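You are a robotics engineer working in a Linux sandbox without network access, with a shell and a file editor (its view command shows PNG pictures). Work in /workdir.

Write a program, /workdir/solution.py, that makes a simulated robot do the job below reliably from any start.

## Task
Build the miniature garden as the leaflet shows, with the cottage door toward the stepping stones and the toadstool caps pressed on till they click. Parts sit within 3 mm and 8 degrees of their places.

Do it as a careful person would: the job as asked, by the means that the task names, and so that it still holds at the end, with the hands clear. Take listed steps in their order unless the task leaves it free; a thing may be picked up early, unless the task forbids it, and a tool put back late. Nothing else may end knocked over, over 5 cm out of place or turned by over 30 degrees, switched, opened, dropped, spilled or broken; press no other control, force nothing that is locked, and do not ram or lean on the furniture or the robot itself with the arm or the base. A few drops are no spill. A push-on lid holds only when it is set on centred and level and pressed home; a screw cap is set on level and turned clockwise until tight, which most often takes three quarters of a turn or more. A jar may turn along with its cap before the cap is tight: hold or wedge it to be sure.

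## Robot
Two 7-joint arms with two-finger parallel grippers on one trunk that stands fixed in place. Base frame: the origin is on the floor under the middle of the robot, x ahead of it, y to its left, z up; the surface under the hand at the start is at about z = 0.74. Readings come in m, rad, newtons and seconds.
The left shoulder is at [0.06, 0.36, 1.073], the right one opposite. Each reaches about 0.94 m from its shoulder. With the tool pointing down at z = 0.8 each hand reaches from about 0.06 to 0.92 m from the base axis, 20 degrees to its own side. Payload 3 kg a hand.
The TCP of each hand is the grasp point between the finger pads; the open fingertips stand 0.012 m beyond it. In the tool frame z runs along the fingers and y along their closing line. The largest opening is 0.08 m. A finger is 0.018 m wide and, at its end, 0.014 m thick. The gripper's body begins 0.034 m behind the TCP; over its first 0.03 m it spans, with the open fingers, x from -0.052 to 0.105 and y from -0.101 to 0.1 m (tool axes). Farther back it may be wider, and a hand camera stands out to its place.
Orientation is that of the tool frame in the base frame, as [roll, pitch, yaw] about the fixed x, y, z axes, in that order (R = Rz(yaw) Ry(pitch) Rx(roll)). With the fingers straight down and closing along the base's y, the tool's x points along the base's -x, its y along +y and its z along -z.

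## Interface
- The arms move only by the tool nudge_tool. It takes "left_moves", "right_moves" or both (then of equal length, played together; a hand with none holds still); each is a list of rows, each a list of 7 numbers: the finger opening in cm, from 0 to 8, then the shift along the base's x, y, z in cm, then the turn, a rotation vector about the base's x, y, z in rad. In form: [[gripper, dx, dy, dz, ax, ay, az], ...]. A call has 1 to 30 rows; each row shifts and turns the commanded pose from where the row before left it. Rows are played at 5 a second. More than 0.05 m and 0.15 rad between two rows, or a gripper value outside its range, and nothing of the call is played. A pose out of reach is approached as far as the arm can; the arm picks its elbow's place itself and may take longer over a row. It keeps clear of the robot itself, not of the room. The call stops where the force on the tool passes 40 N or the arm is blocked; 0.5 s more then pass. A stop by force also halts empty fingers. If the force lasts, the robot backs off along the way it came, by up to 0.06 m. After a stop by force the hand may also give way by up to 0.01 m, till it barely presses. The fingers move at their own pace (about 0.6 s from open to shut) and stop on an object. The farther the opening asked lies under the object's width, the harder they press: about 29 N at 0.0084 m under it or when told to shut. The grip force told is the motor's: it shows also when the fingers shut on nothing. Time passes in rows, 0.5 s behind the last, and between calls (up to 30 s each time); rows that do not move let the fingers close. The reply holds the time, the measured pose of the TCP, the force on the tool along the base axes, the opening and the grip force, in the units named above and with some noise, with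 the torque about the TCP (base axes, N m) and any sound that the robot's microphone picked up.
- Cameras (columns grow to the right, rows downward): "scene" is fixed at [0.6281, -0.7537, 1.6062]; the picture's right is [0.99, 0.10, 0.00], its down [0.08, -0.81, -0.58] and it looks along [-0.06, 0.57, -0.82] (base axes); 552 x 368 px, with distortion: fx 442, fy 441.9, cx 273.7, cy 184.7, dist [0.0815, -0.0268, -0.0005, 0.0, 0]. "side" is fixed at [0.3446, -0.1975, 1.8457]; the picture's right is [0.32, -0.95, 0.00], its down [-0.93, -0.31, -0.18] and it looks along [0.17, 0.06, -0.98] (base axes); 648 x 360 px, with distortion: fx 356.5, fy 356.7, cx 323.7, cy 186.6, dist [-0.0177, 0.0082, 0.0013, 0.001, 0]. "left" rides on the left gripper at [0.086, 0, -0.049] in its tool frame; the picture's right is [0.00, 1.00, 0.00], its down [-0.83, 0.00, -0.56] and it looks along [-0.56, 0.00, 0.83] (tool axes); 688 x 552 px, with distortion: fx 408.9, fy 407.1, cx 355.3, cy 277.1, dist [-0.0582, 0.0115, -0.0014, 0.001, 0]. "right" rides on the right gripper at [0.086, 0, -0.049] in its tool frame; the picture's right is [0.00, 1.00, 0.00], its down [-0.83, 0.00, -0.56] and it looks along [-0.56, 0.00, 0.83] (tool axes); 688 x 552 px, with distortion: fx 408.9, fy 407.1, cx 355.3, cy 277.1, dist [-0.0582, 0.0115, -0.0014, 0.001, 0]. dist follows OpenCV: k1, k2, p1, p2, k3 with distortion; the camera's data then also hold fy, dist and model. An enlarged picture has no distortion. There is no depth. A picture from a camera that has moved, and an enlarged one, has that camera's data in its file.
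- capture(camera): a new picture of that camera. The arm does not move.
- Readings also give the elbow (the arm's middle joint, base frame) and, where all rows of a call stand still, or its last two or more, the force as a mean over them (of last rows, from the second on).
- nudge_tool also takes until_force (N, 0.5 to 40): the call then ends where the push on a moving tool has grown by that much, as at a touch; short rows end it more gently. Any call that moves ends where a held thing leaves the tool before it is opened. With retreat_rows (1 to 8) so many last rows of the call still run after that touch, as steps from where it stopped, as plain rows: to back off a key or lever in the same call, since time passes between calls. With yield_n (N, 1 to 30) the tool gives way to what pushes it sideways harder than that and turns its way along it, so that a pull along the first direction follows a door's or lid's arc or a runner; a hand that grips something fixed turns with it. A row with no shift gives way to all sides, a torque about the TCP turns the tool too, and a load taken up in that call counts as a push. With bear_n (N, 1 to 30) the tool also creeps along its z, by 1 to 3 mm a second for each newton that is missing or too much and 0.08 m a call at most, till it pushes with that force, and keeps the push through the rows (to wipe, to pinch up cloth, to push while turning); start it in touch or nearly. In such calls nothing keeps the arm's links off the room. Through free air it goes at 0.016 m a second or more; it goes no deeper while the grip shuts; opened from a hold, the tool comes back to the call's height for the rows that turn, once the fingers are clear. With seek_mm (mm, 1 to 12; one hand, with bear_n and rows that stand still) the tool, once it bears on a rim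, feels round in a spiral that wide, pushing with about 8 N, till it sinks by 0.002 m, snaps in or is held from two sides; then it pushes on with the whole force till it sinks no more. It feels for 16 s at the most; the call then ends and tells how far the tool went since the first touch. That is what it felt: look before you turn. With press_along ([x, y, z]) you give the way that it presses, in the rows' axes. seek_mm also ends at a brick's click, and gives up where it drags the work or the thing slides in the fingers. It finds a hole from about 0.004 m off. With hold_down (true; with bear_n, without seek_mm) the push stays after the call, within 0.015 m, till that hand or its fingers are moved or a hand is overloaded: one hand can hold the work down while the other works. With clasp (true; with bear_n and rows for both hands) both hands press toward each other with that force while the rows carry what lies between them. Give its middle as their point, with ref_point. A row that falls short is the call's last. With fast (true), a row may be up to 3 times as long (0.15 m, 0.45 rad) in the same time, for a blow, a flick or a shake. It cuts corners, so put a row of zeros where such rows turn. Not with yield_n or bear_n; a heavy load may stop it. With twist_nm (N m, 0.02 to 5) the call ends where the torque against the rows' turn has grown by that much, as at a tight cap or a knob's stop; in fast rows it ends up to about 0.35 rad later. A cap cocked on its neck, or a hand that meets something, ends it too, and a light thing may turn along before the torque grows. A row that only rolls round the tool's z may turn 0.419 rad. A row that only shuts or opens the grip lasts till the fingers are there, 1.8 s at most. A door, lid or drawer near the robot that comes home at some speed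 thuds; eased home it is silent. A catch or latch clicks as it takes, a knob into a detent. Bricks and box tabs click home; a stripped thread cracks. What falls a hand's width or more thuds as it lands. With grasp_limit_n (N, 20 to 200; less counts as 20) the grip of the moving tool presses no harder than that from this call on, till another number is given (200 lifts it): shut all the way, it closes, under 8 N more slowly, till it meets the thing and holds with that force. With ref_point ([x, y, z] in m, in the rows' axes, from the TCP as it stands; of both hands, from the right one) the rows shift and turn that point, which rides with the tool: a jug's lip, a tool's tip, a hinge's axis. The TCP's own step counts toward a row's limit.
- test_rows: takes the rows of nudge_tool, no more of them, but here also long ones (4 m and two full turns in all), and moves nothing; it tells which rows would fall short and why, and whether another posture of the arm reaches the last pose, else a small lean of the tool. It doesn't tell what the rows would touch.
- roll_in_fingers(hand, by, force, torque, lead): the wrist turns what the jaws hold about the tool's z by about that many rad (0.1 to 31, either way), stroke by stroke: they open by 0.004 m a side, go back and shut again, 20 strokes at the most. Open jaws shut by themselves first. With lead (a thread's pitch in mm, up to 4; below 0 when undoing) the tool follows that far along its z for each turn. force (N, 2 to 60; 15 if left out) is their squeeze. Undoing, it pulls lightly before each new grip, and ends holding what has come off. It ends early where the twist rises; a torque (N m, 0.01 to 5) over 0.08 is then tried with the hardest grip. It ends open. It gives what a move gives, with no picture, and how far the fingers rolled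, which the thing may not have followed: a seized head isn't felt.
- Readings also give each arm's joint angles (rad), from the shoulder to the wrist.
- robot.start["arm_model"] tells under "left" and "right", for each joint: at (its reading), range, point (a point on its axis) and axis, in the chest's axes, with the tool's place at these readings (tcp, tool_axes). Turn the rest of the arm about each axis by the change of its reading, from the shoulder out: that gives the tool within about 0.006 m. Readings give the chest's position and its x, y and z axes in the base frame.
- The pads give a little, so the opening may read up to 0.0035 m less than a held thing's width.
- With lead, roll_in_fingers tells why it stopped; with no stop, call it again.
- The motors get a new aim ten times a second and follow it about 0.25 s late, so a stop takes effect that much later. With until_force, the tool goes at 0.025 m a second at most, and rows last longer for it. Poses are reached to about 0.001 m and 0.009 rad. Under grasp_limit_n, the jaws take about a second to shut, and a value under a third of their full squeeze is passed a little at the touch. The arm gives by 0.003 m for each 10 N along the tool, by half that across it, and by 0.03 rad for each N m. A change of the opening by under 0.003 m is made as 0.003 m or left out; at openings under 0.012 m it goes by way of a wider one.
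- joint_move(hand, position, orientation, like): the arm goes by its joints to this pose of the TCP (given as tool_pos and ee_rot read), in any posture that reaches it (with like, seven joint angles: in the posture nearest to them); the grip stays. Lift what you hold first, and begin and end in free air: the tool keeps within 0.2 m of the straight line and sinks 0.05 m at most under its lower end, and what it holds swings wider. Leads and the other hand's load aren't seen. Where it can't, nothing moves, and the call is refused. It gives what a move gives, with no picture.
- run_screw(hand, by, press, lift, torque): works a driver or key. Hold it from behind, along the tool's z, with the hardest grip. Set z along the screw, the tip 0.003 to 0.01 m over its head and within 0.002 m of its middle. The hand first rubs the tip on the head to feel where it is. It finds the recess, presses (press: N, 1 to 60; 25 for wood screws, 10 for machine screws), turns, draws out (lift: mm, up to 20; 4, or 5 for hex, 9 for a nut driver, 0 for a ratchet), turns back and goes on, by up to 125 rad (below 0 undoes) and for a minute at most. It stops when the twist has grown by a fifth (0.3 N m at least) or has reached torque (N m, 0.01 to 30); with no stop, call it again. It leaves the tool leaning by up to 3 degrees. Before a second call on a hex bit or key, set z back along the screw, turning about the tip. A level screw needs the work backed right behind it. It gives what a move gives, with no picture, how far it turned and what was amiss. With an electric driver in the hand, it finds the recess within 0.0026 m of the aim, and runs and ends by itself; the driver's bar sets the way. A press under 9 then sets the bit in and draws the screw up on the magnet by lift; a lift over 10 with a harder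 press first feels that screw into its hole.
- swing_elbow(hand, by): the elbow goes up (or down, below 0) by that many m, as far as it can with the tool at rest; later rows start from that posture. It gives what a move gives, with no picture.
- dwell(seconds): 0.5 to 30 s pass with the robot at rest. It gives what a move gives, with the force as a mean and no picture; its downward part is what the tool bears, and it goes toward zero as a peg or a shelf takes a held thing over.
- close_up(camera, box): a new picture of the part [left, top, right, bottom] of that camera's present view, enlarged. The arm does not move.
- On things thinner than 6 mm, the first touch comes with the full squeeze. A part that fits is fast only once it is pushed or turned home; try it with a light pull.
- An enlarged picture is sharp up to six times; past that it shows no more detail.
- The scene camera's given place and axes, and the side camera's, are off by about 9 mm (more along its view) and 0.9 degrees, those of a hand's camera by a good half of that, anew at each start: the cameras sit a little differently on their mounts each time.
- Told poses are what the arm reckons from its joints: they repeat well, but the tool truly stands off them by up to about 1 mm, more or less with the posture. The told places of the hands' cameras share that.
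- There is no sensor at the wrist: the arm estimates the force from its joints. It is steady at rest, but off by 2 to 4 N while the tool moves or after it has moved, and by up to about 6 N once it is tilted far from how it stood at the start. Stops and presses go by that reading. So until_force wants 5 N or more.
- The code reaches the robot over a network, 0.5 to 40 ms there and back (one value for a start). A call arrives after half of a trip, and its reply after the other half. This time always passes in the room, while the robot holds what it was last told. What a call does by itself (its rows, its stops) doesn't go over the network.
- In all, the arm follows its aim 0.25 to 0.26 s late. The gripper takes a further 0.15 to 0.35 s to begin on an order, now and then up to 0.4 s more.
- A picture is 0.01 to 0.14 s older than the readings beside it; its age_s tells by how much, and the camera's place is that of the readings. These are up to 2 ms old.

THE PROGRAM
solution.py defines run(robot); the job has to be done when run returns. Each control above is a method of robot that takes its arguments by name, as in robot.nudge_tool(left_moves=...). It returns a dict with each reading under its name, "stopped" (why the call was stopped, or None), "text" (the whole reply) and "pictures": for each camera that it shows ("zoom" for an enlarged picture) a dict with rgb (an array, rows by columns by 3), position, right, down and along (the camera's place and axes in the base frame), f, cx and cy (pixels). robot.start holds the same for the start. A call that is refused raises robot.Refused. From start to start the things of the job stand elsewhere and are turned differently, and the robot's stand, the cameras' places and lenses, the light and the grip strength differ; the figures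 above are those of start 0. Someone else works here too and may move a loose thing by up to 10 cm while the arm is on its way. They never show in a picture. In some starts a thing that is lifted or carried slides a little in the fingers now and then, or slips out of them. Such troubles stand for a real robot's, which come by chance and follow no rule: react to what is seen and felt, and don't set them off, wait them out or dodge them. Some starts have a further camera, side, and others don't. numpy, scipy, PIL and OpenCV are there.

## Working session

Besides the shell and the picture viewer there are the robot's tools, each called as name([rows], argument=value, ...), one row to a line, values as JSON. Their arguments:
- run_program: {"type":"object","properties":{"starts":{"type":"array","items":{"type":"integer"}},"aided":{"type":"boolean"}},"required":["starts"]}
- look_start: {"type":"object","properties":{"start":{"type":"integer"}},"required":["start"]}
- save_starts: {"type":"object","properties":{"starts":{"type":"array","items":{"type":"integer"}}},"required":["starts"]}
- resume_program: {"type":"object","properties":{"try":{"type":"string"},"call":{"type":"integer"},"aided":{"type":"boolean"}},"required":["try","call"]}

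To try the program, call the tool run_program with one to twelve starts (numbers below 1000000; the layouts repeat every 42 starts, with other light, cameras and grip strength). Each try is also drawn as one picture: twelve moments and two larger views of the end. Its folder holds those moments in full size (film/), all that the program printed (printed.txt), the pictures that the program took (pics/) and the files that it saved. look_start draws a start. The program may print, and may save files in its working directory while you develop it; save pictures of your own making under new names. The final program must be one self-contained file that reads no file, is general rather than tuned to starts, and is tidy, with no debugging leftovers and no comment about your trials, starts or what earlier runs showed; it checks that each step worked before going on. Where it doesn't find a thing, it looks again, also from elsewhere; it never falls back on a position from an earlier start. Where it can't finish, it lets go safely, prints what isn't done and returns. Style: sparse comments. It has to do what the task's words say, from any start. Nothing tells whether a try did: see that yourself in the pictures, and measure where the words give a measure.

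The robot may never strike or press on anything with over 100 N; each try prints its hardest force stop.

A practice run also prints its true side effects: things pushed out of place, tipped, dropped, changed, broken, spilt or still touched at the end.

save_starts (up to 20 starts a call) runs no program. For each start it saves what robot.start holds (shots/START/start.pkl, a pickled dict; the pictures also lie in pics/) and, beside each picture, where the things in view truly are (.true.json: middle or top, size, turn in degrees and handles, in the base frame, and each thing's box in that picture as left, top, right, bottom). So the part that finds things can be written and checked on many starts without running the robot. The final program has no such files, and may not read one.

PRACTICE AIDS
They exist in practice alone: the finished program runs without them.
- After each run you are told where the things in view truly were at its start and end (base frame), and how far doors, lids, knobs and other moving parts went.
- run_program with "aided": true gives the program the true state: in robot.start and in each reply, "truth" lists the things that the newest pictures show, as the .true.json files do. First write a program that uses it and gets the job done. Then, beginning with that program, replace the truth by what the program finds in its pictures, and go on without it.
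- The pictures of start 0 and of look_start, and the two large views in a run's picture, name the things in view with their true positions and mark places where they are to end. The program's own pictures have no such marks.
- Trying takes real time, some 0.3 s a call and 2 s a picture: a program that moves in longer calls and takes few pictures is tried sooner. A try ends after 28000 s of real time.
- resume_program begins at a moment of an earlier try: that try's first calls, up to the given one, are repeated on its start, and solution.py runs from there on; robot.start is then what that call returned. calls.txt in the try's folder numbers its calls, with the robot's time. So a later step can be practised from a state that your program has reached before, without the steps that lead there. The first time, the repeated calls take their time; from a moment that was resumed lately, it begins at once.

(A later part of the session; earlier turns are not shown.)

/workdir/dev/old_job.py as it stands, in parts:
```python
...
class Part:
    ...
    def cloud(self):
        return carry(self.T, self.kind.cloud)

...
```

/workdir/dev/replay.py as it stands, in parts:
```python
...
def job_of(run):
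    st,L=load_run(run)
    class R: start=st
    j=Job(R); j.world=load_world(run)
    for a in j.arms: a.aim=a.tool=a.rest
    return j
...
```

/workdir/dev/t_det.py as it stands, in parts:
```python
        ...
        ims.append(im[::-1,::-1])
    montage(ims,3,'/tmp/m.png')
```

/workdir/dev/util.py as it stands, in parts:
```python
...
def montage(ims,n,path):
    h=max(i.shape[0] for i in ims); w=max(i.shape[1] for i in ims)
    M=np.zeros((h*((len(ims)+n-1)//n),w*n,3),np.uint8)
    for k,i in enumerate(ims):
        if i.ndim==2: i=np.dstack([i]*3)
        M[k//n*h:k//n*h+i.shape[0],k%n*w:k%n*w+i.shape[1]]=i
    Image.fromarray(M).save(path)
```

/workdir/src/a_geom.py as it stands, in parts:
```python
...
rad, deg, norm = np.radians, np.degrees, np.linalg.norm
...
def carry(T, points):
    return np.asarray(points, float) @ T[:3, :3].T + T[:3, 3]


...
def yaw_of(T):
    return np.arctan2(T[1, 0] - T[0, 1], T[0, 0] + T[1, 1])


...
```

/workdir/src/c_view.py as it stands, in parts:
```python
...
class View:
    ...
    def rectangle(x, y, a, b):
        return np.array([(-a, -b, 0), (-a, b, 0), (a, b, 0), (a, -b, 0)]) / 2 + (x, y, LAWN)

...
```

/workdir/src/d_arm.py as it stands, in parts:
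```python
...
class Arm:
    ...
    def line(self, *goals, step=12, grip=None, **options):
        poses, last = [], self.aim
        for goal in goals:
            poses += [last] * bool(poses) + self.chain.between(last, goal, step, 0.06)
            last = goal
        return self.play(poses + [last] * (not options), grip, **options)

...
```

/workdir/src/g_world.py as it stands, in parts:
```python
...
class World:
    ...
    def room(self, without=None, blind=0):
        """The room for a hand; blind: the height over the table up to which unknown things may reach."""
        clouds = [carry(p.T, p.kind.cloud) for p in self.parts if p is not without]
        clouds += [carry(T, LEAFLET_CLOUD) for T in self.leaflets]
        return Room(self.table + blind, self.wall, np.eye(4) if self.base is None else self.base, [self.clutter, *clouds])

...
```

```bash
cd /workdir; cat src/g_world.py; cat dev/shim.py dev/build.py dev/rec.py dev/replay.py dev/sv.py dev/util.py
```

```text
# ---------------------------------------------------------------- what is known of the table

class Part:
    """A part and its pose; step is its place in the leaflet once it sits in the garden."""

    def __init__(self, kind, T):
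        self.kind, self.T, self.step = kind, T, None

    def middle(self):
        return carry(self.T, self.kind.shape.middle)

    def around(self, margin):
        return carry(self.T, corners([self.kind.bounds(margin)]))


class World:
    """The table and what stands on it; a part in a hand is not among the parts."""

    def __init__(self):
        self.table, self.wall, self.base, self.leaflets = 740.0, np.inf, None, []
        self.mat, self.clutter, self.parts = None, np.zeros((0, 3)), []

    def built(self, step):
        return next((p for p in self.parts if p.step == step), None)

    def loose(self, kind=None):
        return [p for p in self.parts if p.step is None and kind in (None, p.kind)]

    def room(self, without=None, blind=0):
        """The room for a hand; blind: the height over the table up to which unknown things may reach."""
        clouds = [carry(p.T, p.kind.cloud) for p in self.parts if p is not without]
        clouds += [carry(T, LEAFLET_CLOUD) for T in self.leaflets]
        return Room(self.table + blind, self.wall, np.eye(4) if self.base is None else self.base, [self.clutter, *clouds])

    def scenery(self):
        return [(shape, T) for T in self.leaflets for shape in (BOARD, STAND)]

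    def hiding(self, without=None):
        shapes = [(p.kind.shape, p.T) for p in self.parts if p is not without]
        return shapes + self.scenery() + [(SLAB, self.base), (SHRUBS, self.base)]

    def over_base(self, points, margin):
        return (abs(carry(inv(self.base), points)[..., :2]) < SLAB.high[:2] + margin).all(-1)

    def refit(self, part, views, spread):
        """Corrects a part's pose if enough of its edges show; returns their share."""
        T, share = fit(views, part.kind.edges, part.T, part.middle(), part.kind.shape.radius, spread, others=self.hiding(part))
        note("refit", part.kind.name, T[:3, 3], T[:3, 3] - part.T[:3, 3], deg(turn_of(T @ inv(part.T))), share, views=views, part=(part.kind, T))
        if share > 0.5:
            part.T = T
        return share

    def refit_base(self, views, spread, about, guess=None):
        """Corrects the base's pose, with all that sits on it; returns whether it was found."""
        edges = lawn_edges([STEPS[p.step][1][:2] for p in self.parts if p.step is not None])
        guess = self.base if guess is None else guess
        riders = [(p.kind.shape, guess @ inv(self.base) @ p.T) for p in self.parts if p.step is not None]
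        T, share = fit(views, edges, guess, about, 130, spread, others=[*riders, (SHRUBS, guess)])
        note("base", carry(T @ inv(self.base), about) - about, deg(wrap(yaw_of(T) - yaw_of(self.base))), share, views=views, edges=(edges, T))
        if share > 0.45:
            for part in self.parts:
                if part.step is not None:
                    part.T = T @ inv(self.base) @ part.T
            self.base = T
        return share > 0.45

    def seat(self, step):
        """Where the part of a step belongs: on the base, or on the part that carries it."""
        _, seat, on = STEPS[step]
        if on is None:
            return self.base @ pose(seat)
        support = self.built(on)
        yaw = yaw_of(support.T if support.kind.keyed else self.base)
        return pose(carry(support.T, np.subtract(seat, STEPS[on][1])), yaw=yaw)

    def in_place(self, part, step):
        kind, seat, _ = STEPS[step]
        off = inv(self.base @ pose(seat)) @ part.T
        askew = abs(wrap(yaw_of(off), kind.period)) if kind.keyed else 0
        return norm(off[:2, 3]) < 2.8 and abs(off[2, 3]) < 2.8 and max(tilt_of(off), askew) < rad(7)

    def study(self, views):
        """Surveys of the views in which the leaflets and the garden count as background."""
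        surveys = [Survey(view, self.table) for view in views]
        garden = [(p.kind.shape, p.T) for p in self.parts if p.step is not None]
        for s in surveys:
            s.known &= ~s.view.covered(self.scenery() + garden, 2)
            s.known &= Ground.holds(self.mat, s.view.on_level(s.view.pixels(), self.table))
            lawn = s.view.covered([(SLAB, self.base), (SHRUBS, self.base)], 3)
            s.odd[lawn] *= np.clip(1 - 3 * match(s.colour[lawn], *COLOURS["lawn"]), 0, 1)
        return surveys

    def take_stock(self, surveys, wanted, fallen):
        """Forgets loose parts that have gone from where they were, and looks for those that are wanted."""
        for part in self.loose():
            near = best_views(surveys, part.middle(), 3)
            if len(near) > 1 and likeness(near, part.kind, part.T, Ground.shifts(4, 2)).max() < 0.42:
                note("gone", part.kind.name, part.T[:3, 3])
                self.parts.remove(part)
        for kind in (CAP, ROOF, TIER, TOP, BRIDGE, TRUNK, FENCE, COTTAGE, LAMP, STEM, CHIMNEY):
            missing, doubtful = wanted.count(kind) - sum(p.kind is kind for p in self.parts), []
            for score, T in self.sightings(surveys, kind, fallen) if missing > 0 else ():
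                note("sighting", kind.name, T[:3, 3], deg(yaw_of(T)), deg(tilt_of(T)), score)
                doubtful.append((score, T))
                if score > 1.25:
                    missing -= self.admit(kind, T)
                if not missing:
                    break
            for score, T in sorted(doubtful, key=lambda sighting: -sighting[0]):
                if missing > 0 and score > 1.0:
                    missing -= self.admit(kind, T)

    def sightings(self, surveys, kind, fallen):
        upright, on_base = [np.eye(4)], self.over_base(Ground.level(0), 0)
        ways = [(upright + kind.rests(), 0, self.mat & ~on_base), (upright + kind.rests(), LAWN, on_base)]
        for rests, height, allowed in ways if fallen else [(upright, 0, self.mat & ~on_base)]:
            for part in self.parts:
                allowed = allowed & (norm(Ground.XY - part.middle()[:2], axis=2) > 0.8 * part.kind.span)
            floor = self.table + height
            for xy in spots(surveys, kind, floor + np.mean([carry(T, kind.shape.middle)[2] for T in rests]), allowed):
                score, T = examine(surveys, kind, rests, np.r_[xy, floor])
                if score > 0.8:
                    yield score, T

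    def admit(self, kind, T):
        """Adds a part unless another one fills its place."""
        part = Part(kind, T)
        free = all(norm(p.middle() - part.middle()) > 0.5 * (p.kind.span + kind.span) for p in self.parts)
        if free:
            self.parts.append(part)
        return free

    def map_clutter(self, surveys):
        for s in surveys:
            s.known &= ~s.view.covered(self.hiding(), 4)
        inner = binary_erosion(self.mat, iterations=5)
        self.clutter = find_clutter(surveys, self.table, inner & ~self.over_base(Ground.level(0), 5))

    def clearings(self, kind):
        """Free places on the table where a part may be set down, those in easy reach of both arms first."""
        places = Ground.level(self.table)[::10, ::10][binary_erosion(self.mat, iterations=20)[::10, ::10]]
        free = np.minimum(cKDTree(self.room().cloud[:, :2]).query(places[:, :2])[0] - kind.span, 70)
        cost = norm(places[:, :2] - (520, 0), axis=1) - 5 * free
        usable = (free > 20) & ~self.over_base(places, kind.span + 20)
        return places[usable][np.argsort(cost[usable])]


# ---------------------------------------------------------------- development only
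import time as _time, pickle as _pickle, traceback as _tb
np.set_printoptions(precision=2, suppress=True, linewidth=200)
_LOG, _N, _F = [], [0], []


def note(*words, views=(), part=None, edges=None, world=None):
    if not _F:
        _F.append(open("notes.txt", "w"))
    print(_N[0], *[round(float(w), 2) if isinstance(w, (float, np.floating)) else w for w in words], file=_F[0], flush=True)
    if world is not None:
        _pickle.dump({**vars(world), "parts": [(p.kind.name, p.T, p.step) for p in world.parts]}, open("world.pkl", "wb"))
    for v in views[-1:]:
        fn, T = (part[0].edges, part[1]) if part else edges
        im = v.rgb.copy()
        pts = carry(T, fn(carry(inv(T), v.eye))[0])
        for q in v.project(pts[v.unhidden(pts)]):
            cv2.circle(im, (int(np.clip(q[0], -99, 999) * 8), int(np.clip(q[1], -99, 999) * 8)), 7, (255, 0, 255), -1, cv2.LINE_AA, 3)
        cv2.imwrite("dbg_%03d_%s.jpg" % (_N[0], str(words[0])), im[::-1, ::-1, ::-1])


class _Rec:
    def __init__(self, robot):
        self._r, self.start, self.Refused = robot, robot.start, robot.Refused

    def __getattr__(self, name):
        def call(**k):
            _N[0] += 1
            r = getattr(self._r, name)(**k)
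            _LOG.append((name, k, {**r, "pictures": {c: {**p, "rgb": None} for c, p in r.get("pictures", {}).items()}}))
            return r
        return call


def _verdict(rec):
    th = rec.capture(camera="scene")["truth"]
    th = th["things"] if isinstance(th, dict) else th
    P = lambda t: pose((t["centre"][0] * 1000, t["centre"][1] * 1000, t["foot_top_z"][0] * 1000), yaw=rad(t["yaw"]))
    base, bad, worst = [P(t) for t in th if t["name"] == "garden base"][0], [], np.zeros(3)
    for kind, seat, _ in STEPS:
        c = [(inv(base @ pose(seat)) @ P(t), t["tilt"]) for t in th if t["name"] == kind.name]
        if not c:
            bad.append(kind.name + " unseen")
            continue
        o, tilt = min(c, key=lambda o: norm(o[0][:3, 3]))
        e = np.array([norm(o[:2, 3]), abs(o[2, 3]), max(tilt, abs(deg(wrap(yaw_of(o), kind.period))) if kind.keyed else 0)])
        if (e > (3, 3, 8)).any():
            bad.append(f"{kind.name} {e.round()}")
        else:
            worst = np.maximum(worst, e)
    print("VERDICT", bad[:3] or "ok", len(bad), worst)


_run = run


def run(robot):
    t = _time.time()
    try:
        rec = _Rec(robot)
        _run(rec)
        if "truth" in robot.start:
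            _verdict(rec)
    except Exception:
        print(_tb.format_exc()[-700:])
    finally:
        print("real time", round(_time.time() - t), "cpu", round(_time.process_time()))
        _pickle.dump((robot.start, _LOG), open("log.pkl", "wb"))
import sys,glob,re,ast
src=''.join(open(f).read() for f in sorted(glob.glob('/workdir/src/*.py')))
if 'final' in sys.argv:
    lines=src.split('\n'); drop=set()
    for n in ast.walk(ast.parse(src)):
        if isinstance(n,ast.Expr) and isinstance(n.value,ast.Call) and getattr(n.value.func,'id','')=='note': drop|=set(range(n.lineno-1,n.end_lineno))
    src='\n'.join(l for i,l in enumerate(lines) if i not in drop)
else:
    src+=open('/workdir/dev/shim.py').read()
    for f in sys.argv[1:]: src+=open(f).read()
compile(src,'solution.py','exec')
open('/workdir/solution.py','w').write(src); print(len(src.split('\n')),'lines')
import pickle,glob,os,numpy as np,cv2
from PIL import Image
from util import montage,truth,start
class Lazy(dict):
    def __getitem__(s,k):
        if k=='rgb': return np.array(Image.open(dict.__getitem__(s,'path')).convert('RGB'))
        return dict.__getitem__(s,k)
def load_run(d):
    d=d if d.startswith('/') else '/workdir/runs/'+d
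    st,L=pickle.load(open(d+'/log.pkl','rb'))
    files=[f for f in sorted(glob.glob(d+'/pics/*.png'),key=lambda f:int(os.path.basename(f).split('_')[0])) if not os.path.basename(f).startswith('000')]
    k=0
    for n,a,r in L:
        for c in list(r['pictures']):
            assert files[k].endswith(c+'.png'),(files[k],c)
            r['pictures'][c]=Lazy(r['pictures'][c],path=files[k]); k+=1
    return st,L
def pic(L,n): return list(L[n-1][2]['pictures'].values())[0]
im=lambda p:np.array(Image.open(p if p.startswith('/') else '/workdir/runs/'+p).convert('RGB'))
def src(g,names='a b c d e f g'):
    for n in names.split():
        for f in sorted(glob.glob(f'/workdir/src/{n}_*.py')): exec(compile(open(f).read(),f,'exec'),g)
    g.setdefault('note',lambda *a,**k:None); np.set_printoptions(precision=2,suppress=True,linewidth=200)
# offline replay of a recorded survey
from rec import *
src(globals(),'a b c d e f g h')
import sys,time
def load_world(run):
    d=pickle.load(open(f'/workdir/runs/{run}/world.pkl','rb')); w=World(); K={k.name:k for k in KINDS}
    w.__dict__.update(d); w.parts=[Part(K[n],T) for n,T,s in d['parts']]
    if w.mat.shape!=Ground.XY.shape[:2]: w.mat=np.pad(w.mat,((0,0),(0,Ground.XY.shape[1]-w.mat.shape[1])))
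    return w
def job_of(run):
    st,L=load_run(run)
    class R: start=st
    j=Job(R); j.world=load_world(run)
    for a in j.arms: a.aim=a.tool=a.rest
    return j
def resurvey(run,verbose=False):
    st,L=load_run(run); V={'right':[],'left':[]}
    for n,a,r in L:
        if n=='capture' and len(V[a['camera']])<9: V[a['camera']].append(r['pictures'][a['camera']])
        if len(V['left'])==9: break
    class R: start=st
    j=Job(R)
    def mk(arm,p):
        v=View(p); v.tool=v.told@inv(LENS); v.blockers=[(fingers_shape(80,5),v.tool)]; return v
    j.overlook=lambda arm,*a: [mk(arm,V[arm.side].pop(0)) for _ in range(4)]
    j.watch=lambda arm,*a: [mk(arm,V[arm.side].pop(0))] if V[arm.side] else []
    j.survey(); return j
if __name__=='__main__':
    for run in sys.argv[1:]:
        def note(*w,**k):
            if w[0] in('calibrated','leaflet'): print(*[round(float(x),2) if isinstance(x,(float,np.floating)) else x for x in w],end=' | ')
        t=time.time(); j=resurvey(run); w=j.world; s=int(run.split('start')[1])
        miss=[(t_['name'],t_['centre'][:2]) for t_ in truth(s) if any(t_['name']==k.name for k in KINDS) and not any(p.kind.name==t_['name'] and norm(p.T[:2,3]-np.array(t_['centre'][:2])*1000)<4 for p in w.parts)]
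        print('\n  =>',run,len(w.parts),miss,len(w.clutter),round(time.time()-t))
        pickle.dump({**vars(w),"parts":[(p.kind.name,p.T,p.step) for p in w.parts]},open(f'/workdir/runs/{run}/world.pkl','wb'))
from rec import *
src(globals(),'a b c d e f')
import time
def world(s):
    th=truth(s); K={k.name:k for k in KINDS}
    P=lambda t: pose((t['centre'][0]*1000,t['centre'][1]*1000,740),yaw=rad(t['yaw']))
    return P([t for t in th if t['name']=='garden base'][0]),[(K[t['name']],P(t)) for t in th if t['name'] in K]
def views_of(s,run='010'):
    st,L=load_run(f'{run}_start{s}'); out={'right':[],'left':[]}
    for n,a,r in L:
        if n=='capture': out[a['camera']].append(View(r['pictures'][a['camera']]))
    return out
def block(v,swell=1.5): v.tool=v.told@inv(LENS); v.blockers=[(fingers_shape(80,swell),v.tool)]
import json,glob,pickle,numpy as np,cv2
from PIL import Image
def truth(s):
    th={}
    for f in glob.glob(f'/workdir/shots/{s}/pics/*.true.json'):
        for t in json.load(open(f))['things']:
            th[(t['name'],tuple(t['centre']))]=t
    return list(th.values())
def start(s): return pickle.load(open(f'/workdir/shots/{s}/start.pkl','rb'))
def load(path):
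    p=json.load(open(path.replace('.png','.json'))); p['rgb']=np.array(Image.open(path).convert('RGB')); return p
def project(p,X):
    X=np.asarray(X,float); d=X-np.array(p['position'])
    z=d@np.array(p['along']); x=d@np.array(p['right'])/z; y=d@np.array(p['down'])/z
    if 'dist' in p:
        k1,k2,p1,p2,k3=p['dist']; r2=x*x+y*y; g=1+k1*r2+k2*r2*r2+k3*r2**3
        x,y=x*g+2*p1*x*y+p2*(r2+2*x*x), y*g+p1*(r2+2*y*y)+2*p2*x*y
    return np.stack([p['f']*x+p['cx'],p.get('fy',p['f'])*y+p['cy']],-1)
def ortho(p,c,yaw,z,w,h,res):
    u=(np.arange(int(w/res))+.5)*res-w/2; v=h/2-(np.arange(int(h/res))+.5)*res
    U,V=np.meshgrid(u,v); cs,sn=np.cos(yaw),np.sin(yaw)
    X=np.stack([c[0]+cs*U-sn*V,c[1]+sn*U+cs*V,np.full_like(U,z)],-1)
    q=project(p,X).astype(np.float32)
    return cv2.remap(p['rgb'],q[...,0],q[...,1],cv2.INTER_LINEAR)
def montage(ims,n,path):
    h=max(i.shape[0] for i in ims); w=max(i.shape[1] for i in ims)
    M=np.zeros((h*((len(ims)+n-1)//n),w*n,3),np.uint8)
    for k,i in enumerate(ims):
        if i.ndim==2: i=np.dstack([i]*3)
        M[k//n*h:k//n*h+i.shape[0],k%n*w:k%n*w+i.shape[1]]=i
    Image.fromarray(M).save(path)
```

```bash
cd /workdir; cat src/h_job.py
```

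```text
# ---------------------------------------------------------------- the job

RISE = 42
# Tool places and pitches from which a hand surveys its half of the table.
OUTLOOKS = [((580, 450, 1100), 35), ((720, 430, 1080), 15), ((680, 100, 1100), 15), ((580, 130, 1100), 35)]


class Job:
    def __init__(self, robot):
        self.arms, self.world = [Arm(robot, "right"), Arm(robot, "left")], World()

    # Moving and looking

    def travel(self, arm, goal, grip=None, blind=0):
        for other in self.arms:
            if other is not arm and goal is not arm.rest and norm(other.aim[:3, 3] - other.rest[:3, 3]) > 20:
                self.travel(other, other.rest, blind=blind)
        poses = self.world.room(blind=blind).route(arm, goal, max(grip or 0, arm.opening))
        if poses is None:
            raise Mishap(f"there is no free way for the {arm.side} arm")
        arm.haven = None
        stopped = arm.play(poses + [goal], grip)
        if stopped:
            raise Mishap(f"the {arm.side} arm was stopped: {stopped}", arm.tool[:3, 3])
        arm.settle()
        arm.raise_elbow()
        arm.haven = arm.aim

    def vantage(self, arm, target, distance, yaw, pitch, blind):
        """The tool pose nearest to the wished one from which the camera looks at the target, or None."""
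        choices = sorted(itertools.product(range(-120, 121, 20), range(-45, 46, 15), (0, 40, 80, 140)),
                         key=lambda c: abs(c[0] - yaw) + 1.5 * abs(c[1] - pitch) + c[2])
        bearing, room, tools = arm.bearing(target), self.world.room(blind=blind), []
        for a, b, farther in choices:
            T = pose(rot=hand_rot(bearing + rad(a), rad(b)))
            tools.append(shifted(T, target - carry(T @ LENS, (0, -0.15 * distance, distance + farther))))
        for first in range(0, len(tools), 20):
            free, gap, slack = room.judge(arm.chain, tools[first:first + 20], 80, arm.load())
            for k in np.nonzero((free > 20) & (gap > 20) & (slack > 0.05))[0]:
                if room.route(arm, tools[first + k], 80) is not None:
                    return tools[first + k]
        return None

    def watch(self, arm, target, wishes, blind=0):
        """Views of the target, one for each wish of distance, yaw from the arm's bearing and pitch."""
        for distance, yaw, pitch in wishes:
            tool = self.vantage(arm, target, distance, yaw, pitch, blind)
            if tool is not None:
                self.travel(arm, tool, None if arm.part else 80, blind)
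                yield arm.look()

    def nearer_arm(self, place):
        """The arm to look at a place with: the one that is at work, unless the place lies far to the other side."""
        return min(self.arms, key=lambda arm: abs(place[1] - 360 * arm.sign) - 300 * (norm(arm.aim - arm.rest) > 20))

    def overlook(self, arm, shift=(0, 0, 0), yaw=0):
        views = []
        for place, pitch in OUTLOOKS:
            goal = pose(np.add(place, shift) * (1, arm.sign, 1), hand_rot(-arm.sign * rad(yaw), rad(pitch)))
            self.travel(arm, goal, None if arm.part else 80, 130)
            views.append(arm.look())
        return views

    # Finding things

    def calibrate(self, arm, views):
        """Learns how the arm's camera is mounted and where the base stands."""
        world = self.world
        rough = next((T for T in (find_base(view, world.table) for view in views[::-1]) if T is not None), world.base)
        if rough is None:
            return False
        for x, distance, yaw, pitch in ((0, 300, 50, 0), (70, 200, 0, -15), (-70, 200, 0, 30), (70, 200, -100, 30),
                                        (-70, 200, -100, 0)):
            views += self.watch(arm, carry(rough, (x, 0, LAWN)), [(distance, arm.sign * yaw, pitch)], 75)
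        seen = {view: find_base(view, world.table, rough) for view in views}
        seen = {view: fit([view], lawn_edges(), T, T[:3, 3], 130, (3, 3, 4, 0.002, 0.002, 0.015))
                for view, T in seen.items() if T is not None}
        seen = {view: T for view, (T, share) in seen.items() if share > 0.4 and norm(T[:3, 3] - rough[:3, 3]) < 35}
        if len(seen) < 4:
            return False
        base, mount, share = calibrate(list(seen), list(seen.values()), rough, arm.mount, 10)
        note("calibrated", arm.side, len(seen), base[:3, 3], deg(yaw_of(base)), mount[:3, 3], turn_of(mount) * 1000, share)
        if share < 0.6:
            return False
        offset = np.r_[0, 0, world.table - base[2, 3]]
        if world.base is not None and norm(world.base[:3, 3] - base[:3, 3]) < 5:
            offset = world.base[:3, 3] - base[:3, 3]
        world.base, arm.mount, arm.offset = shifted(base, offset), mount, arm.offset + offset
        arm.rebias(offset)
        for view in views:
            view.told = shifted(view.told, offset)
            view.T, view.blockers = view.told @ mount, [(fingers_shape(80, 1.0), view.told @ inv(LENS))]
        return True

    def survey(self):
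        world, views = self.world, []
        for arm in self.arms:
            for shift, yaw in (((0, 0, 0), 0), ((-40, -60, 20), 30), ((20, 40, 20), -30)):
                own = self.overlook(arm, shift, yaw)
                world.leaflets = find_leaflets([Survey(view, world.table) for view in views + own], world.table)
                if world.leaflets and self.calibrate(arm, own):
                    break
            else:
                raise Mishap("the garden's base or its leaflet was not found")
            views += own[:len(OUTLOOKS) + 1]
        surveys = [Survey(view, world.table) for view in views]
        world.mat = find_mat(surveys, world.table)
        world.wall = Ground.XY[world.mat][:, 0].max() + 20
        world.leaflets = [fit(views, lambda eye: outline(BOARD, eye, 4), T, T[:3, 3], 210, (1.5, 1.5, 0.3, 1e-4, 1e-4, 0.006))[0]
                          for T in find_leaflets(surveys, world.table)]
        surveys = world.study(views)
        world.take_stock(surveys, self.wanted(), False)
        world.map_clutter(surveys)
        note("surveyed", world.wall, [(T[:3, 3], deg(yaw_of(T))) for T in world.leaflets], len(world.parts), len(world.clutter), world=world)

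    def wanted(self):
        """The kinds of all parts that are not in a hand."""
        kinds = [kind for kind, _, _ in STEPS]
        for arm in self.arms:
            if arm.part is not None:
                kinds.remove(arm.part.kind)
        return kinds

    def look_round(self, place):
        """Looks afresh at what stands and lies round a place."""
        world, arm = self.world, self.nearer_arm(place)
        views = list(self.watch(arm, np.r_[place[:2], world.table], ((300, 0, 15), (280, 60, 0), (280, -60, 0)), 70))
        self.follow_base(views)
        world.take_stock(world.study(views), self.wanted(), True)

    def follow_base(self, views):
        """Finds the base anew if the views show that it has been moved."""
        world = self.world
        for view in views:
            T = find_base(view, world.table)
            if T is not None:
                world.refit_base(views, (2, 2, 0.2, 1e-4, 1e-4, 0.025), T[:3, 3], T)
                break

    def search(self):
        """Looks over the whole table, from other places each time, until no part is missing."""
        for shift, yaw in (((20, 40, 20), 25), ((-40, -30, 0), -25)):
            if len(self.world.parts) < len(self.wanted()):
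                views = [view for arm in self.arms for view in self.overlook(arm, shift, yaw)]
                self.follow_base(views)
                self.world.take_stock(self.world.study(views), self.wanted(), True)

    def find_door(self, cottage):
        """Settles which way the cottage faces, from views that show two of its walls."""
        world, place = self.world, cottage.middle()
        arm, views = self.nearer_arm(place), []
        askew = deg(wrap(yaw_of(cottage.T) + rad(45) - arm.bearing(place), rad(90)))
        for view in self.watch(arm, place, [(200, askew + a, -15) for a in (0, -90 * np.sign(askew), 90 * np.sign(askew))]):
            views.append(view)
            surveys = world.study(views)
            score, T = examine(surveys, COTTAGE, [np.eye(4)], np.r_[place[:2], world.table])
            for facing in (T, T @ pose(yaw=np.pi)) if score > 1.1 else ():
                shows = door_shows(surveys[-1], facing, world.hiding(cottage))
                if shows is not None:
                    cottage.T = facing if shows else facing @ pose(yaw=np.pi)
                    return
        world.parts.remove(cottage)
        raise Mishap("the cottage's door was not seen", place)

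    # Planning

    def landing(self, arm, room, tool, opening, goals, rise):
        """The cheapest of the goals for a part that has the tool at this pose in its frame, with its cost."""
        tools = np.array([goal @ tool for goal, _ in goals])
        cost = prices(room, arm.chain, tools, opening, rise) + [extra for _, extra in goals]
        cost += 0.1 * abs(arm.chain.split(tools)[2] - arm.chain.split(tools)[0])
        return cost.min(), goals[cost.argmin()][0]

    def seats(self, step):
        return [(self.world.seat(step) @ pose(yaw=yaw), 0) for yaw in STEPS[step][0].turns()]

    def stages(self, step):
        """Poses on the table from which a part can be taken anew, turned as in the garden if that can be."""
        kind, yaw = STEPS[step][0], yaw_of(self.world.base)
        return [(pose(place, yaw=yaw + a), k / 10 + kind.keyed * abs(wrap(a, kind.period or 1)))
                for k, place in enumerate(self.world.clearings(kind)[:12:2]) for a in rad(np.arange(0, 360, 30))]

    def choose(self, parts, goals, rise):
        """The cheapest way to bring one of the parts to one of the goals, as arm, part and grasp, or None."""
        best, least = None, np.inf
        for arm, part in itertools.product(self.arms, parts):
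            grasps, room, landings = GRASPS[part.kind], self.world.room(part), {}
            tools = np.array([part.T @ grasp.tool for grasp in grasps])
            cost = prices(room, arm.chain, tools, [g.opening for g in grasps], RISE) + [g.cost for g in grasps]
            cost += 0.1 * abs(arm.chain.split(tools)[2] - arm.chain.split(tools)[0]) + 0.3 * (norm(arm.aim - arm.rest) < 20)
            for k in np.argsort(cost):
                grasp = grasps[k]
                if cost[k] >= least:
                    break
                if grasp.family not in landings:
                    landings[grasp.family] = self.landing(arm, room, grasp.tool, grasp.release, goals, rise)[0]
                if cost[k] + landings[grasp.family] < least:
                    best, least = (arm, part, grasp), cost[k] + landings[grasp.family]
        note("chosen", least, best and (best[0].side, best[1].T[:3, 3], best[2].family))
        return best

    # Handling

    def fetch(self, step):
        """Takes up a part for the step; returns the arm that holds it."""
        world, kind = self.world, STEPS[step][0]
        self.search()
        if not world.loose(kind):
            raise Mishap(f"no {kind.name} was found")
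        if kind is COTTAGE and tilt_of(world.loose(kind)[0].T) < 0.3:
            self.find_door(world.loose(kind)[0])
        plan = self.choose(world.loose(kind), self.seats(step), kind.entry + 10) or \
            self.choose(world.loose(kind), self.stages(step), 15)
        if plan is None:
            raise Mishap(f"the {kind.name} cannot be grasped", world.loose(kind)[0].middle())
        self.pick(*plan)
        return plan[0]

    def pick(self, arm, part, grasp):
        world, kind = self.world, part.kind
        self.travel(arm, standoff(part.T @ grasp.tool, RISE), max(grasp.opening, 40))
        if world.refit(part, [arm.look(part.around(10))], kind.play(part.T, 2.5)) < 0.6:
            world.parts.remove(part)
            raise Mishap(f"the {kind.name} is not where it was", part.middle())
        tool = part.T @ grasp.tool
        if np.isinf(prices(world.room(part), arm.chain, [tool], grasp.opening, RISE)[0]):
            raise Mishap(f"the {kind.name} needs another grasp")
        arm.glide(shifted(tool, UP * 28), grip=grasp.opening)
        arm.glide(tool, step=4, until_force=8)
        arm.set_grip(0)
        note("grip", arm.opening, grasp.width, arm.force, arm.tool[:3, 3] - tool[:3, 3])
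        world.parts.remove(part)
        if abs(arm.opening + 1 - grasp.width) > 2.5:
            arm.set_grip(grasp.opening)
            raise Mishap(f"the {kind.name} was not gripped well", part.middle())
        arm.part, arm.grasp, arm.held = part, grasp, inv(arm.tool) @ part.T
        arm.glide(shifted(arm.aim, UP * 25), standoff(arm.aim, RISE), step=6)

    def check_load(self, arm):
        if not arm.find_load():
            raise Mishap(f"the {arm.part.kind.name} is not seen in the hand")

    def deliver(self, arm, step):
        """Puts the held part in its place, or on the table if it cannot get there with this grasp."""
        self.check_load(arm)
        kind, room, tool = arm.part.kind, self.world.room(), inv(arm.held)
        cost, goal = self.landing(arm, room, tool, arm.grasp.release, self.seats(step), kind.entry + 10)
        if np.isfinite(cost):
            self.insert(arm, step, goal)
        else:
            self.set_down(arm, self.stages(step))

    def lower(self, arm, goal, entry):
        """Lets the held part down on the goal till it bears; returns how far it stays above it."""
        tool = goal @ inv(arm.held)
        arm.glide(shifted(tool, UP * (entry + 10)), shifted(tool, UP * (entry + 2.5)), step=8)
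        note("hover", (arm.tool @ arm.held)[:3, 3] - goal[:3, 3], arm.force)
        arm.line(shifted(tool, -UP * 5), step=2, until_force=10)
        note("down", (arm.tool @ arm.held)[:3, 3] - goal[:3, 3], arm.force, arm.heard)
        if arm.opening < arm.grasp.width - 3.5:
            raise Mishap(f"the {arm.part.kind.name} left the hand")
        return (arm.tool @ arm.held)[2, 3] - goal[2, 3]

    def let_go(self, arm, goal):
        part = arm.part
        arm.line(arm.tool, grip=0)
        arm.set_grip(arm.grasp.release)
        arm.part, part.T = None, goal
        self.world.parts.append(part)
        arm.glide(shifted(arm.aim, UP * 25), standoff(arm.aim, RISE), step=6)
        return part

    def set_down(self, arm, goals):
        cost, goal = self.landing(arm, self.world.room(), inv(arm.held), arm.grasp.release, goals, 15)
        if np.isinf(cost):
            raise Mishap(f"there is no place to set the {arm.part.kind.name} down")
        self.travel(arm, standoff(goal @ inv(arm.held), 15))
        arm.find_load()
        self.lower(arm, goal, 2)
        self.let_go(arm, goal)

    def sight(self, arm, step, planned):
        """The goal for the held part as it shows from the standoff, turned like the planned one."""
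        world, (kind, _, on) = self.world, STEPS[step]
        if not world.refit_base([arm.look()], (0.8, 0.8, 0.3, 1e-4, 1e-4, 0.004), planned[:3, 3]):
            raise Mishap("the base is not where it was", world.base[:3, 3])
        support = world.built(on) if on is not None else None
        if support and world.refit(support, [arm.look(support.around(4))], support.kind.play(np.eye(4), 0.7)) < 0.5:
            raise Mishap(f"the {support.kind.name} is not seen in its place", support.middle())
        self.check_load(arm)
        goal = world.seat(step)
        yaw = yaw_of(planned) - yaw_of(goal)
        return goal @ pose(yaw=yaw - wrap(yaw, kind.period) if kind.keyed else yaw)

    def insert(self, arm, step, goal):
        kind = arm.part.kind
        self.travel(arm, standoff(goal @ inv(arm.held), kind.entry + 10))
        arm.heard = ""
        for aside in ((0, 0), (0, 0), (1.5, 0), (-1.5, 0), (0, 1.5), (0, -1.5)):
            goal = self.sight(arm, step, goal)
            if np.isinf(prices(self.world.room(), arm.chain, [goal @ inv(arm.held)], arm.grasp.release, kind.entry + 10)[0]):
                raise Mishap(f"the {kind.name} has shifted in the hand")
            if self.lower(arm, shifted(goal, (*aside, 0)), kind.entry) < 3.5:
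                break
            arm.glide(shifted(goal @ inv(arm.held), UP * (kind.entry + 10)), arm.haven, step=6)
        else:
            raise Mishap(f"the {kind.name} does not go in")
        if kind is CAP and "snap" not in arm.heard:
            arm.line(shifted(goal @ inv(arm.held), -UP * 8), step=1, until_force=25)
            note("press", (arm.tool @ arm.held)[:3, 3] - goal[:3, 3], arm.force, arm.heard)
        part = self.let_go(arm, goal)
        self.verify(arm, part, step)
        if kind is CAP and "snap" not in arm.heard:
            self.press_home(arm, part)

    def verify(self, arm, part, step):
        """Counts the part as built if it is seen in its place, from where the hand stands or from elsewhere."""
        world, put = self.world, part.T
        spread = 0.8, 0.8, 0.5, 0.015, 0.015, 0.03 if part.kind.period else 1e-4
        share = world.refit(part, [arm.look(part.around(6))], spread)
        if share < 0.6 or not world.in_place(part, step):
            part.T, views = put, list(self.watch(arm, part.middle(), ((170, 50, 0), (170, -50, 0))))
            world.refit_base(views, (1, 1, 0.3, 1e-4, 1e-4, 0.005), put[:3, 3])
            share = world.refit(part, views, np.multiply(spread, 2))
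        if share < 0.5:
            world.parts.remove(part)
            raise Mishap(f"the {part.kind.name} is not seen in its place", part.middle())
        if not world.in_place(part, step):
            raise Mishap(f"the {part.kind.name} does not sit well")
        part.step = step

    def press_home(self, arm, cap):
        """Presses on a cap with the shut fingers till it clicks."""
        crown = carry(cap.T, UP * CAP.shape.high[2])
        tools = [pose(crown + UP * 12, hand_rot(yaw)) for yaw in rad(np.arange(0, 360, 15))]
        cost = prices(self.world.room(cap), arm.chain, tools, 0, 10) + [0.1 * norm(turn_of(T @ inv(arm.aim))) for T in tools]
        if np.isfinite(cost.min()):
            tool = tools[cost.argmin()]
            self.travel(arm, standoff(tool, 0), 0)
            arm.glide(shifted(tool, UP * 4))
            arm.line(shifted(tool, -UP * 11), step=1, until_force=32)
            note("pressed", arm.tool[:3, 3] - tool[:3, 3], arm.force, arm.heard)
            arm.glide(arm.haven, step=6)
        if "snap" not in arm.heard:
            print("A toadstool cap was pressed on, but no click was heard.")

    def recover(self, mishap):
        """Brings the hands into free air, and looks where things may have changed."""
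        where = mishap.where
        for arm in self.arms:
            if arm.part is not None and arm.opening < max(arm.grasp.width - 5, 1):
                arm.part, where = None, arm.tool[:3, 3]
            if arm.haven is not None and norm(arm.aim[:3, 3] - arm.haven[:3, 3]) > 10:
                arm.line(shifted(arm.aim, UP * np.clip(arm.haven[2, 3] - arm.aim[2, 3], 0, 25)), arm.haven, step=6)
        if where is not None:
            self.look_round(where)

    def carry_out(self, step):
        mishap = None
        for _ in range(8):
            try:
                if mishap is not None:
                    self.recover(mishap)
                mishap = None
                self.deliver(next((arm for arm in self.arms if arm.part), None) or self.fetch(step), step)
            except Mishap as error:
                print(f"Step {step + 1}: {error}.")
                note("MISHAP", error)
                mishap = error
            if self.world.built(step):
                return

    def build(self):
        self.survey()
        for step, (kind, _, on) in enumerate(STEPS):
            note("STEP", step, kind.name)
            if on is None or self.world.built(on):
                self.carry_out(step)
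            if not self.world.built(step):
                print("Not done:", kind.name)
                break
        for arm in self.arms:
            self.travel(arm, arm.rest)


def run(robot):
    Job(robot).build()
```

```bash
cd /workdir/dev; cat > t_hard.py <<'E'
from replay import *
cases={0:(909,-340),1:(950,-371),6:(905,-319),7:(938,273),77:(928,-299),12:(936,355),122:(947,-318),18:(804,-159)}
ims=[]
for s,xy in cases.items():
    s={77:7,122:12}.get(s,s)
    j=job_of(f'012_start{s}'); w=j.world
    p=min(w.parts,key=lambda p:norm(p.T[:2,3]-xy))
    print(s,p.kind.name,p.T[:3,3],deg(yaw_of(p.T)).round(),'wall',w.wall,'leaf',[(T[:2,3].round(),deg(yaw_of(T)).round()) for T in w.leaflets],'shoulders',[a.chain.shoulder.round() for a in j.arms])
    I=np.full((400,400,3),255,np.uint8)
    f=lambda P:np.c_[200-(P[:,1]-xy[1]),200-(P[:,0]-xy[0])].astype(int)
    r=w.room()
    C=r.cloud[np.argsort(r.cloud[:,2])]
    for q,z in zip(f(C),C[:,2]):
        c=int(np.clip((z-740)*2.5,0,255)); cv2.circle(I,tuple(map(int,q)),1,(c,80,255-c),-1)
    for q in f(carry(p.T,p.kind.cloud)): cv2.circle(I,tuple(map(int,q)),1,(0,200,0),-1)
    cv2.line(I,(0,int(200-(w.wall-xy[0]))),(400,int(200-(w.wall-xy[0]))),(0,0,0))
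    cv2.putText(I,f'{s} {p.kind.name}',(5,390),0,0.6,(0,0,0),2); cv2.rectangle(I,(0,0),(399,399),(0,0,0))
    ims.append(I)
montage(ims,4,'/tmp/m.png')
E
python3 t_hard.py
```

```text
0 picket fence [ 908.24 -340.2   740.21] 165.0 wall 1010.0 leaf [(array([816., -80.]), np.float64(0.0)), (array([815., 808.]), np.float64(-0.0))] shoulders [array([  60., -360., 1073.]), array([  60.,  360., 1073.])]
1 toadstool stem [ 948.83 -369.93  740.06] 0.0 wall 1010.0 leaf [(array([ 775., -103.]), np.float64(-2.0)), (array([817., 760.]), np.float64(-0.0))] shoulders [array([  60., -360., 1073.]), array([  60.,  360., 1073.])]
6 toadstool cap [ 905.31 -317.79  740.05] -5.0 wall 1010.0 leaf [(array([812., -70.]), np.float64(-0.0)), (array([816., 809.]), np.float64(0.0))] shoulders [array([  60., -360., 1073.]), array([  60.,  360., 1073.])]
7 cottage [931.64 271.28 740.19] 71.0 wall 1061.0 leaf [(array([782.,   1.]), np.float64(-4.0)), (array([865., 858.]), np.float64(0.0))] shoulders [array([  60., -360., 1073.]), array([  60.,  360., 1073.])]
7 toadstool stem [ 927.22 -298.59  739.89] -0.0 wall 1061.0 leaf [(array([782.,   1.]), np.float64(-4.0)), (array([865., 858.]), np.float64(0.0))] shoulders [array([  60., -360., 1073.]), array([  60.,  360., 1073.])]
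12 cottage [943.15 352.31 739.96] 44.0 wall 1112.0 leaf [(array([903.,  14.]), np.float64(3.0)), (array([916., 908.]), np.float64(0.0))] shoulders [array([  60., -360., 1073.]), array([  60.,  360., 1073.])]
12 picket fence [ 946.77 -318.38  739.52] 170.0 wall 1112.0 leaf [(array([903.,  14.]), np.float64(3.0)), (array([916., 908.]), np.float64(0.0))] shoulders [array([  60., -360., 1073.]), array([  60.,  360., 1073.])]
18 footbridge [ 805.15 -158.59  739.89] 96.0 wall 1061.0 leaf [(array([868., -79.]), np.float64(-0.0)), (array([869., 811.]), np.float64(-1.0))] shoulders [array([  60., -360., 1073.]), array([  60.,  360., 1073.])]
```

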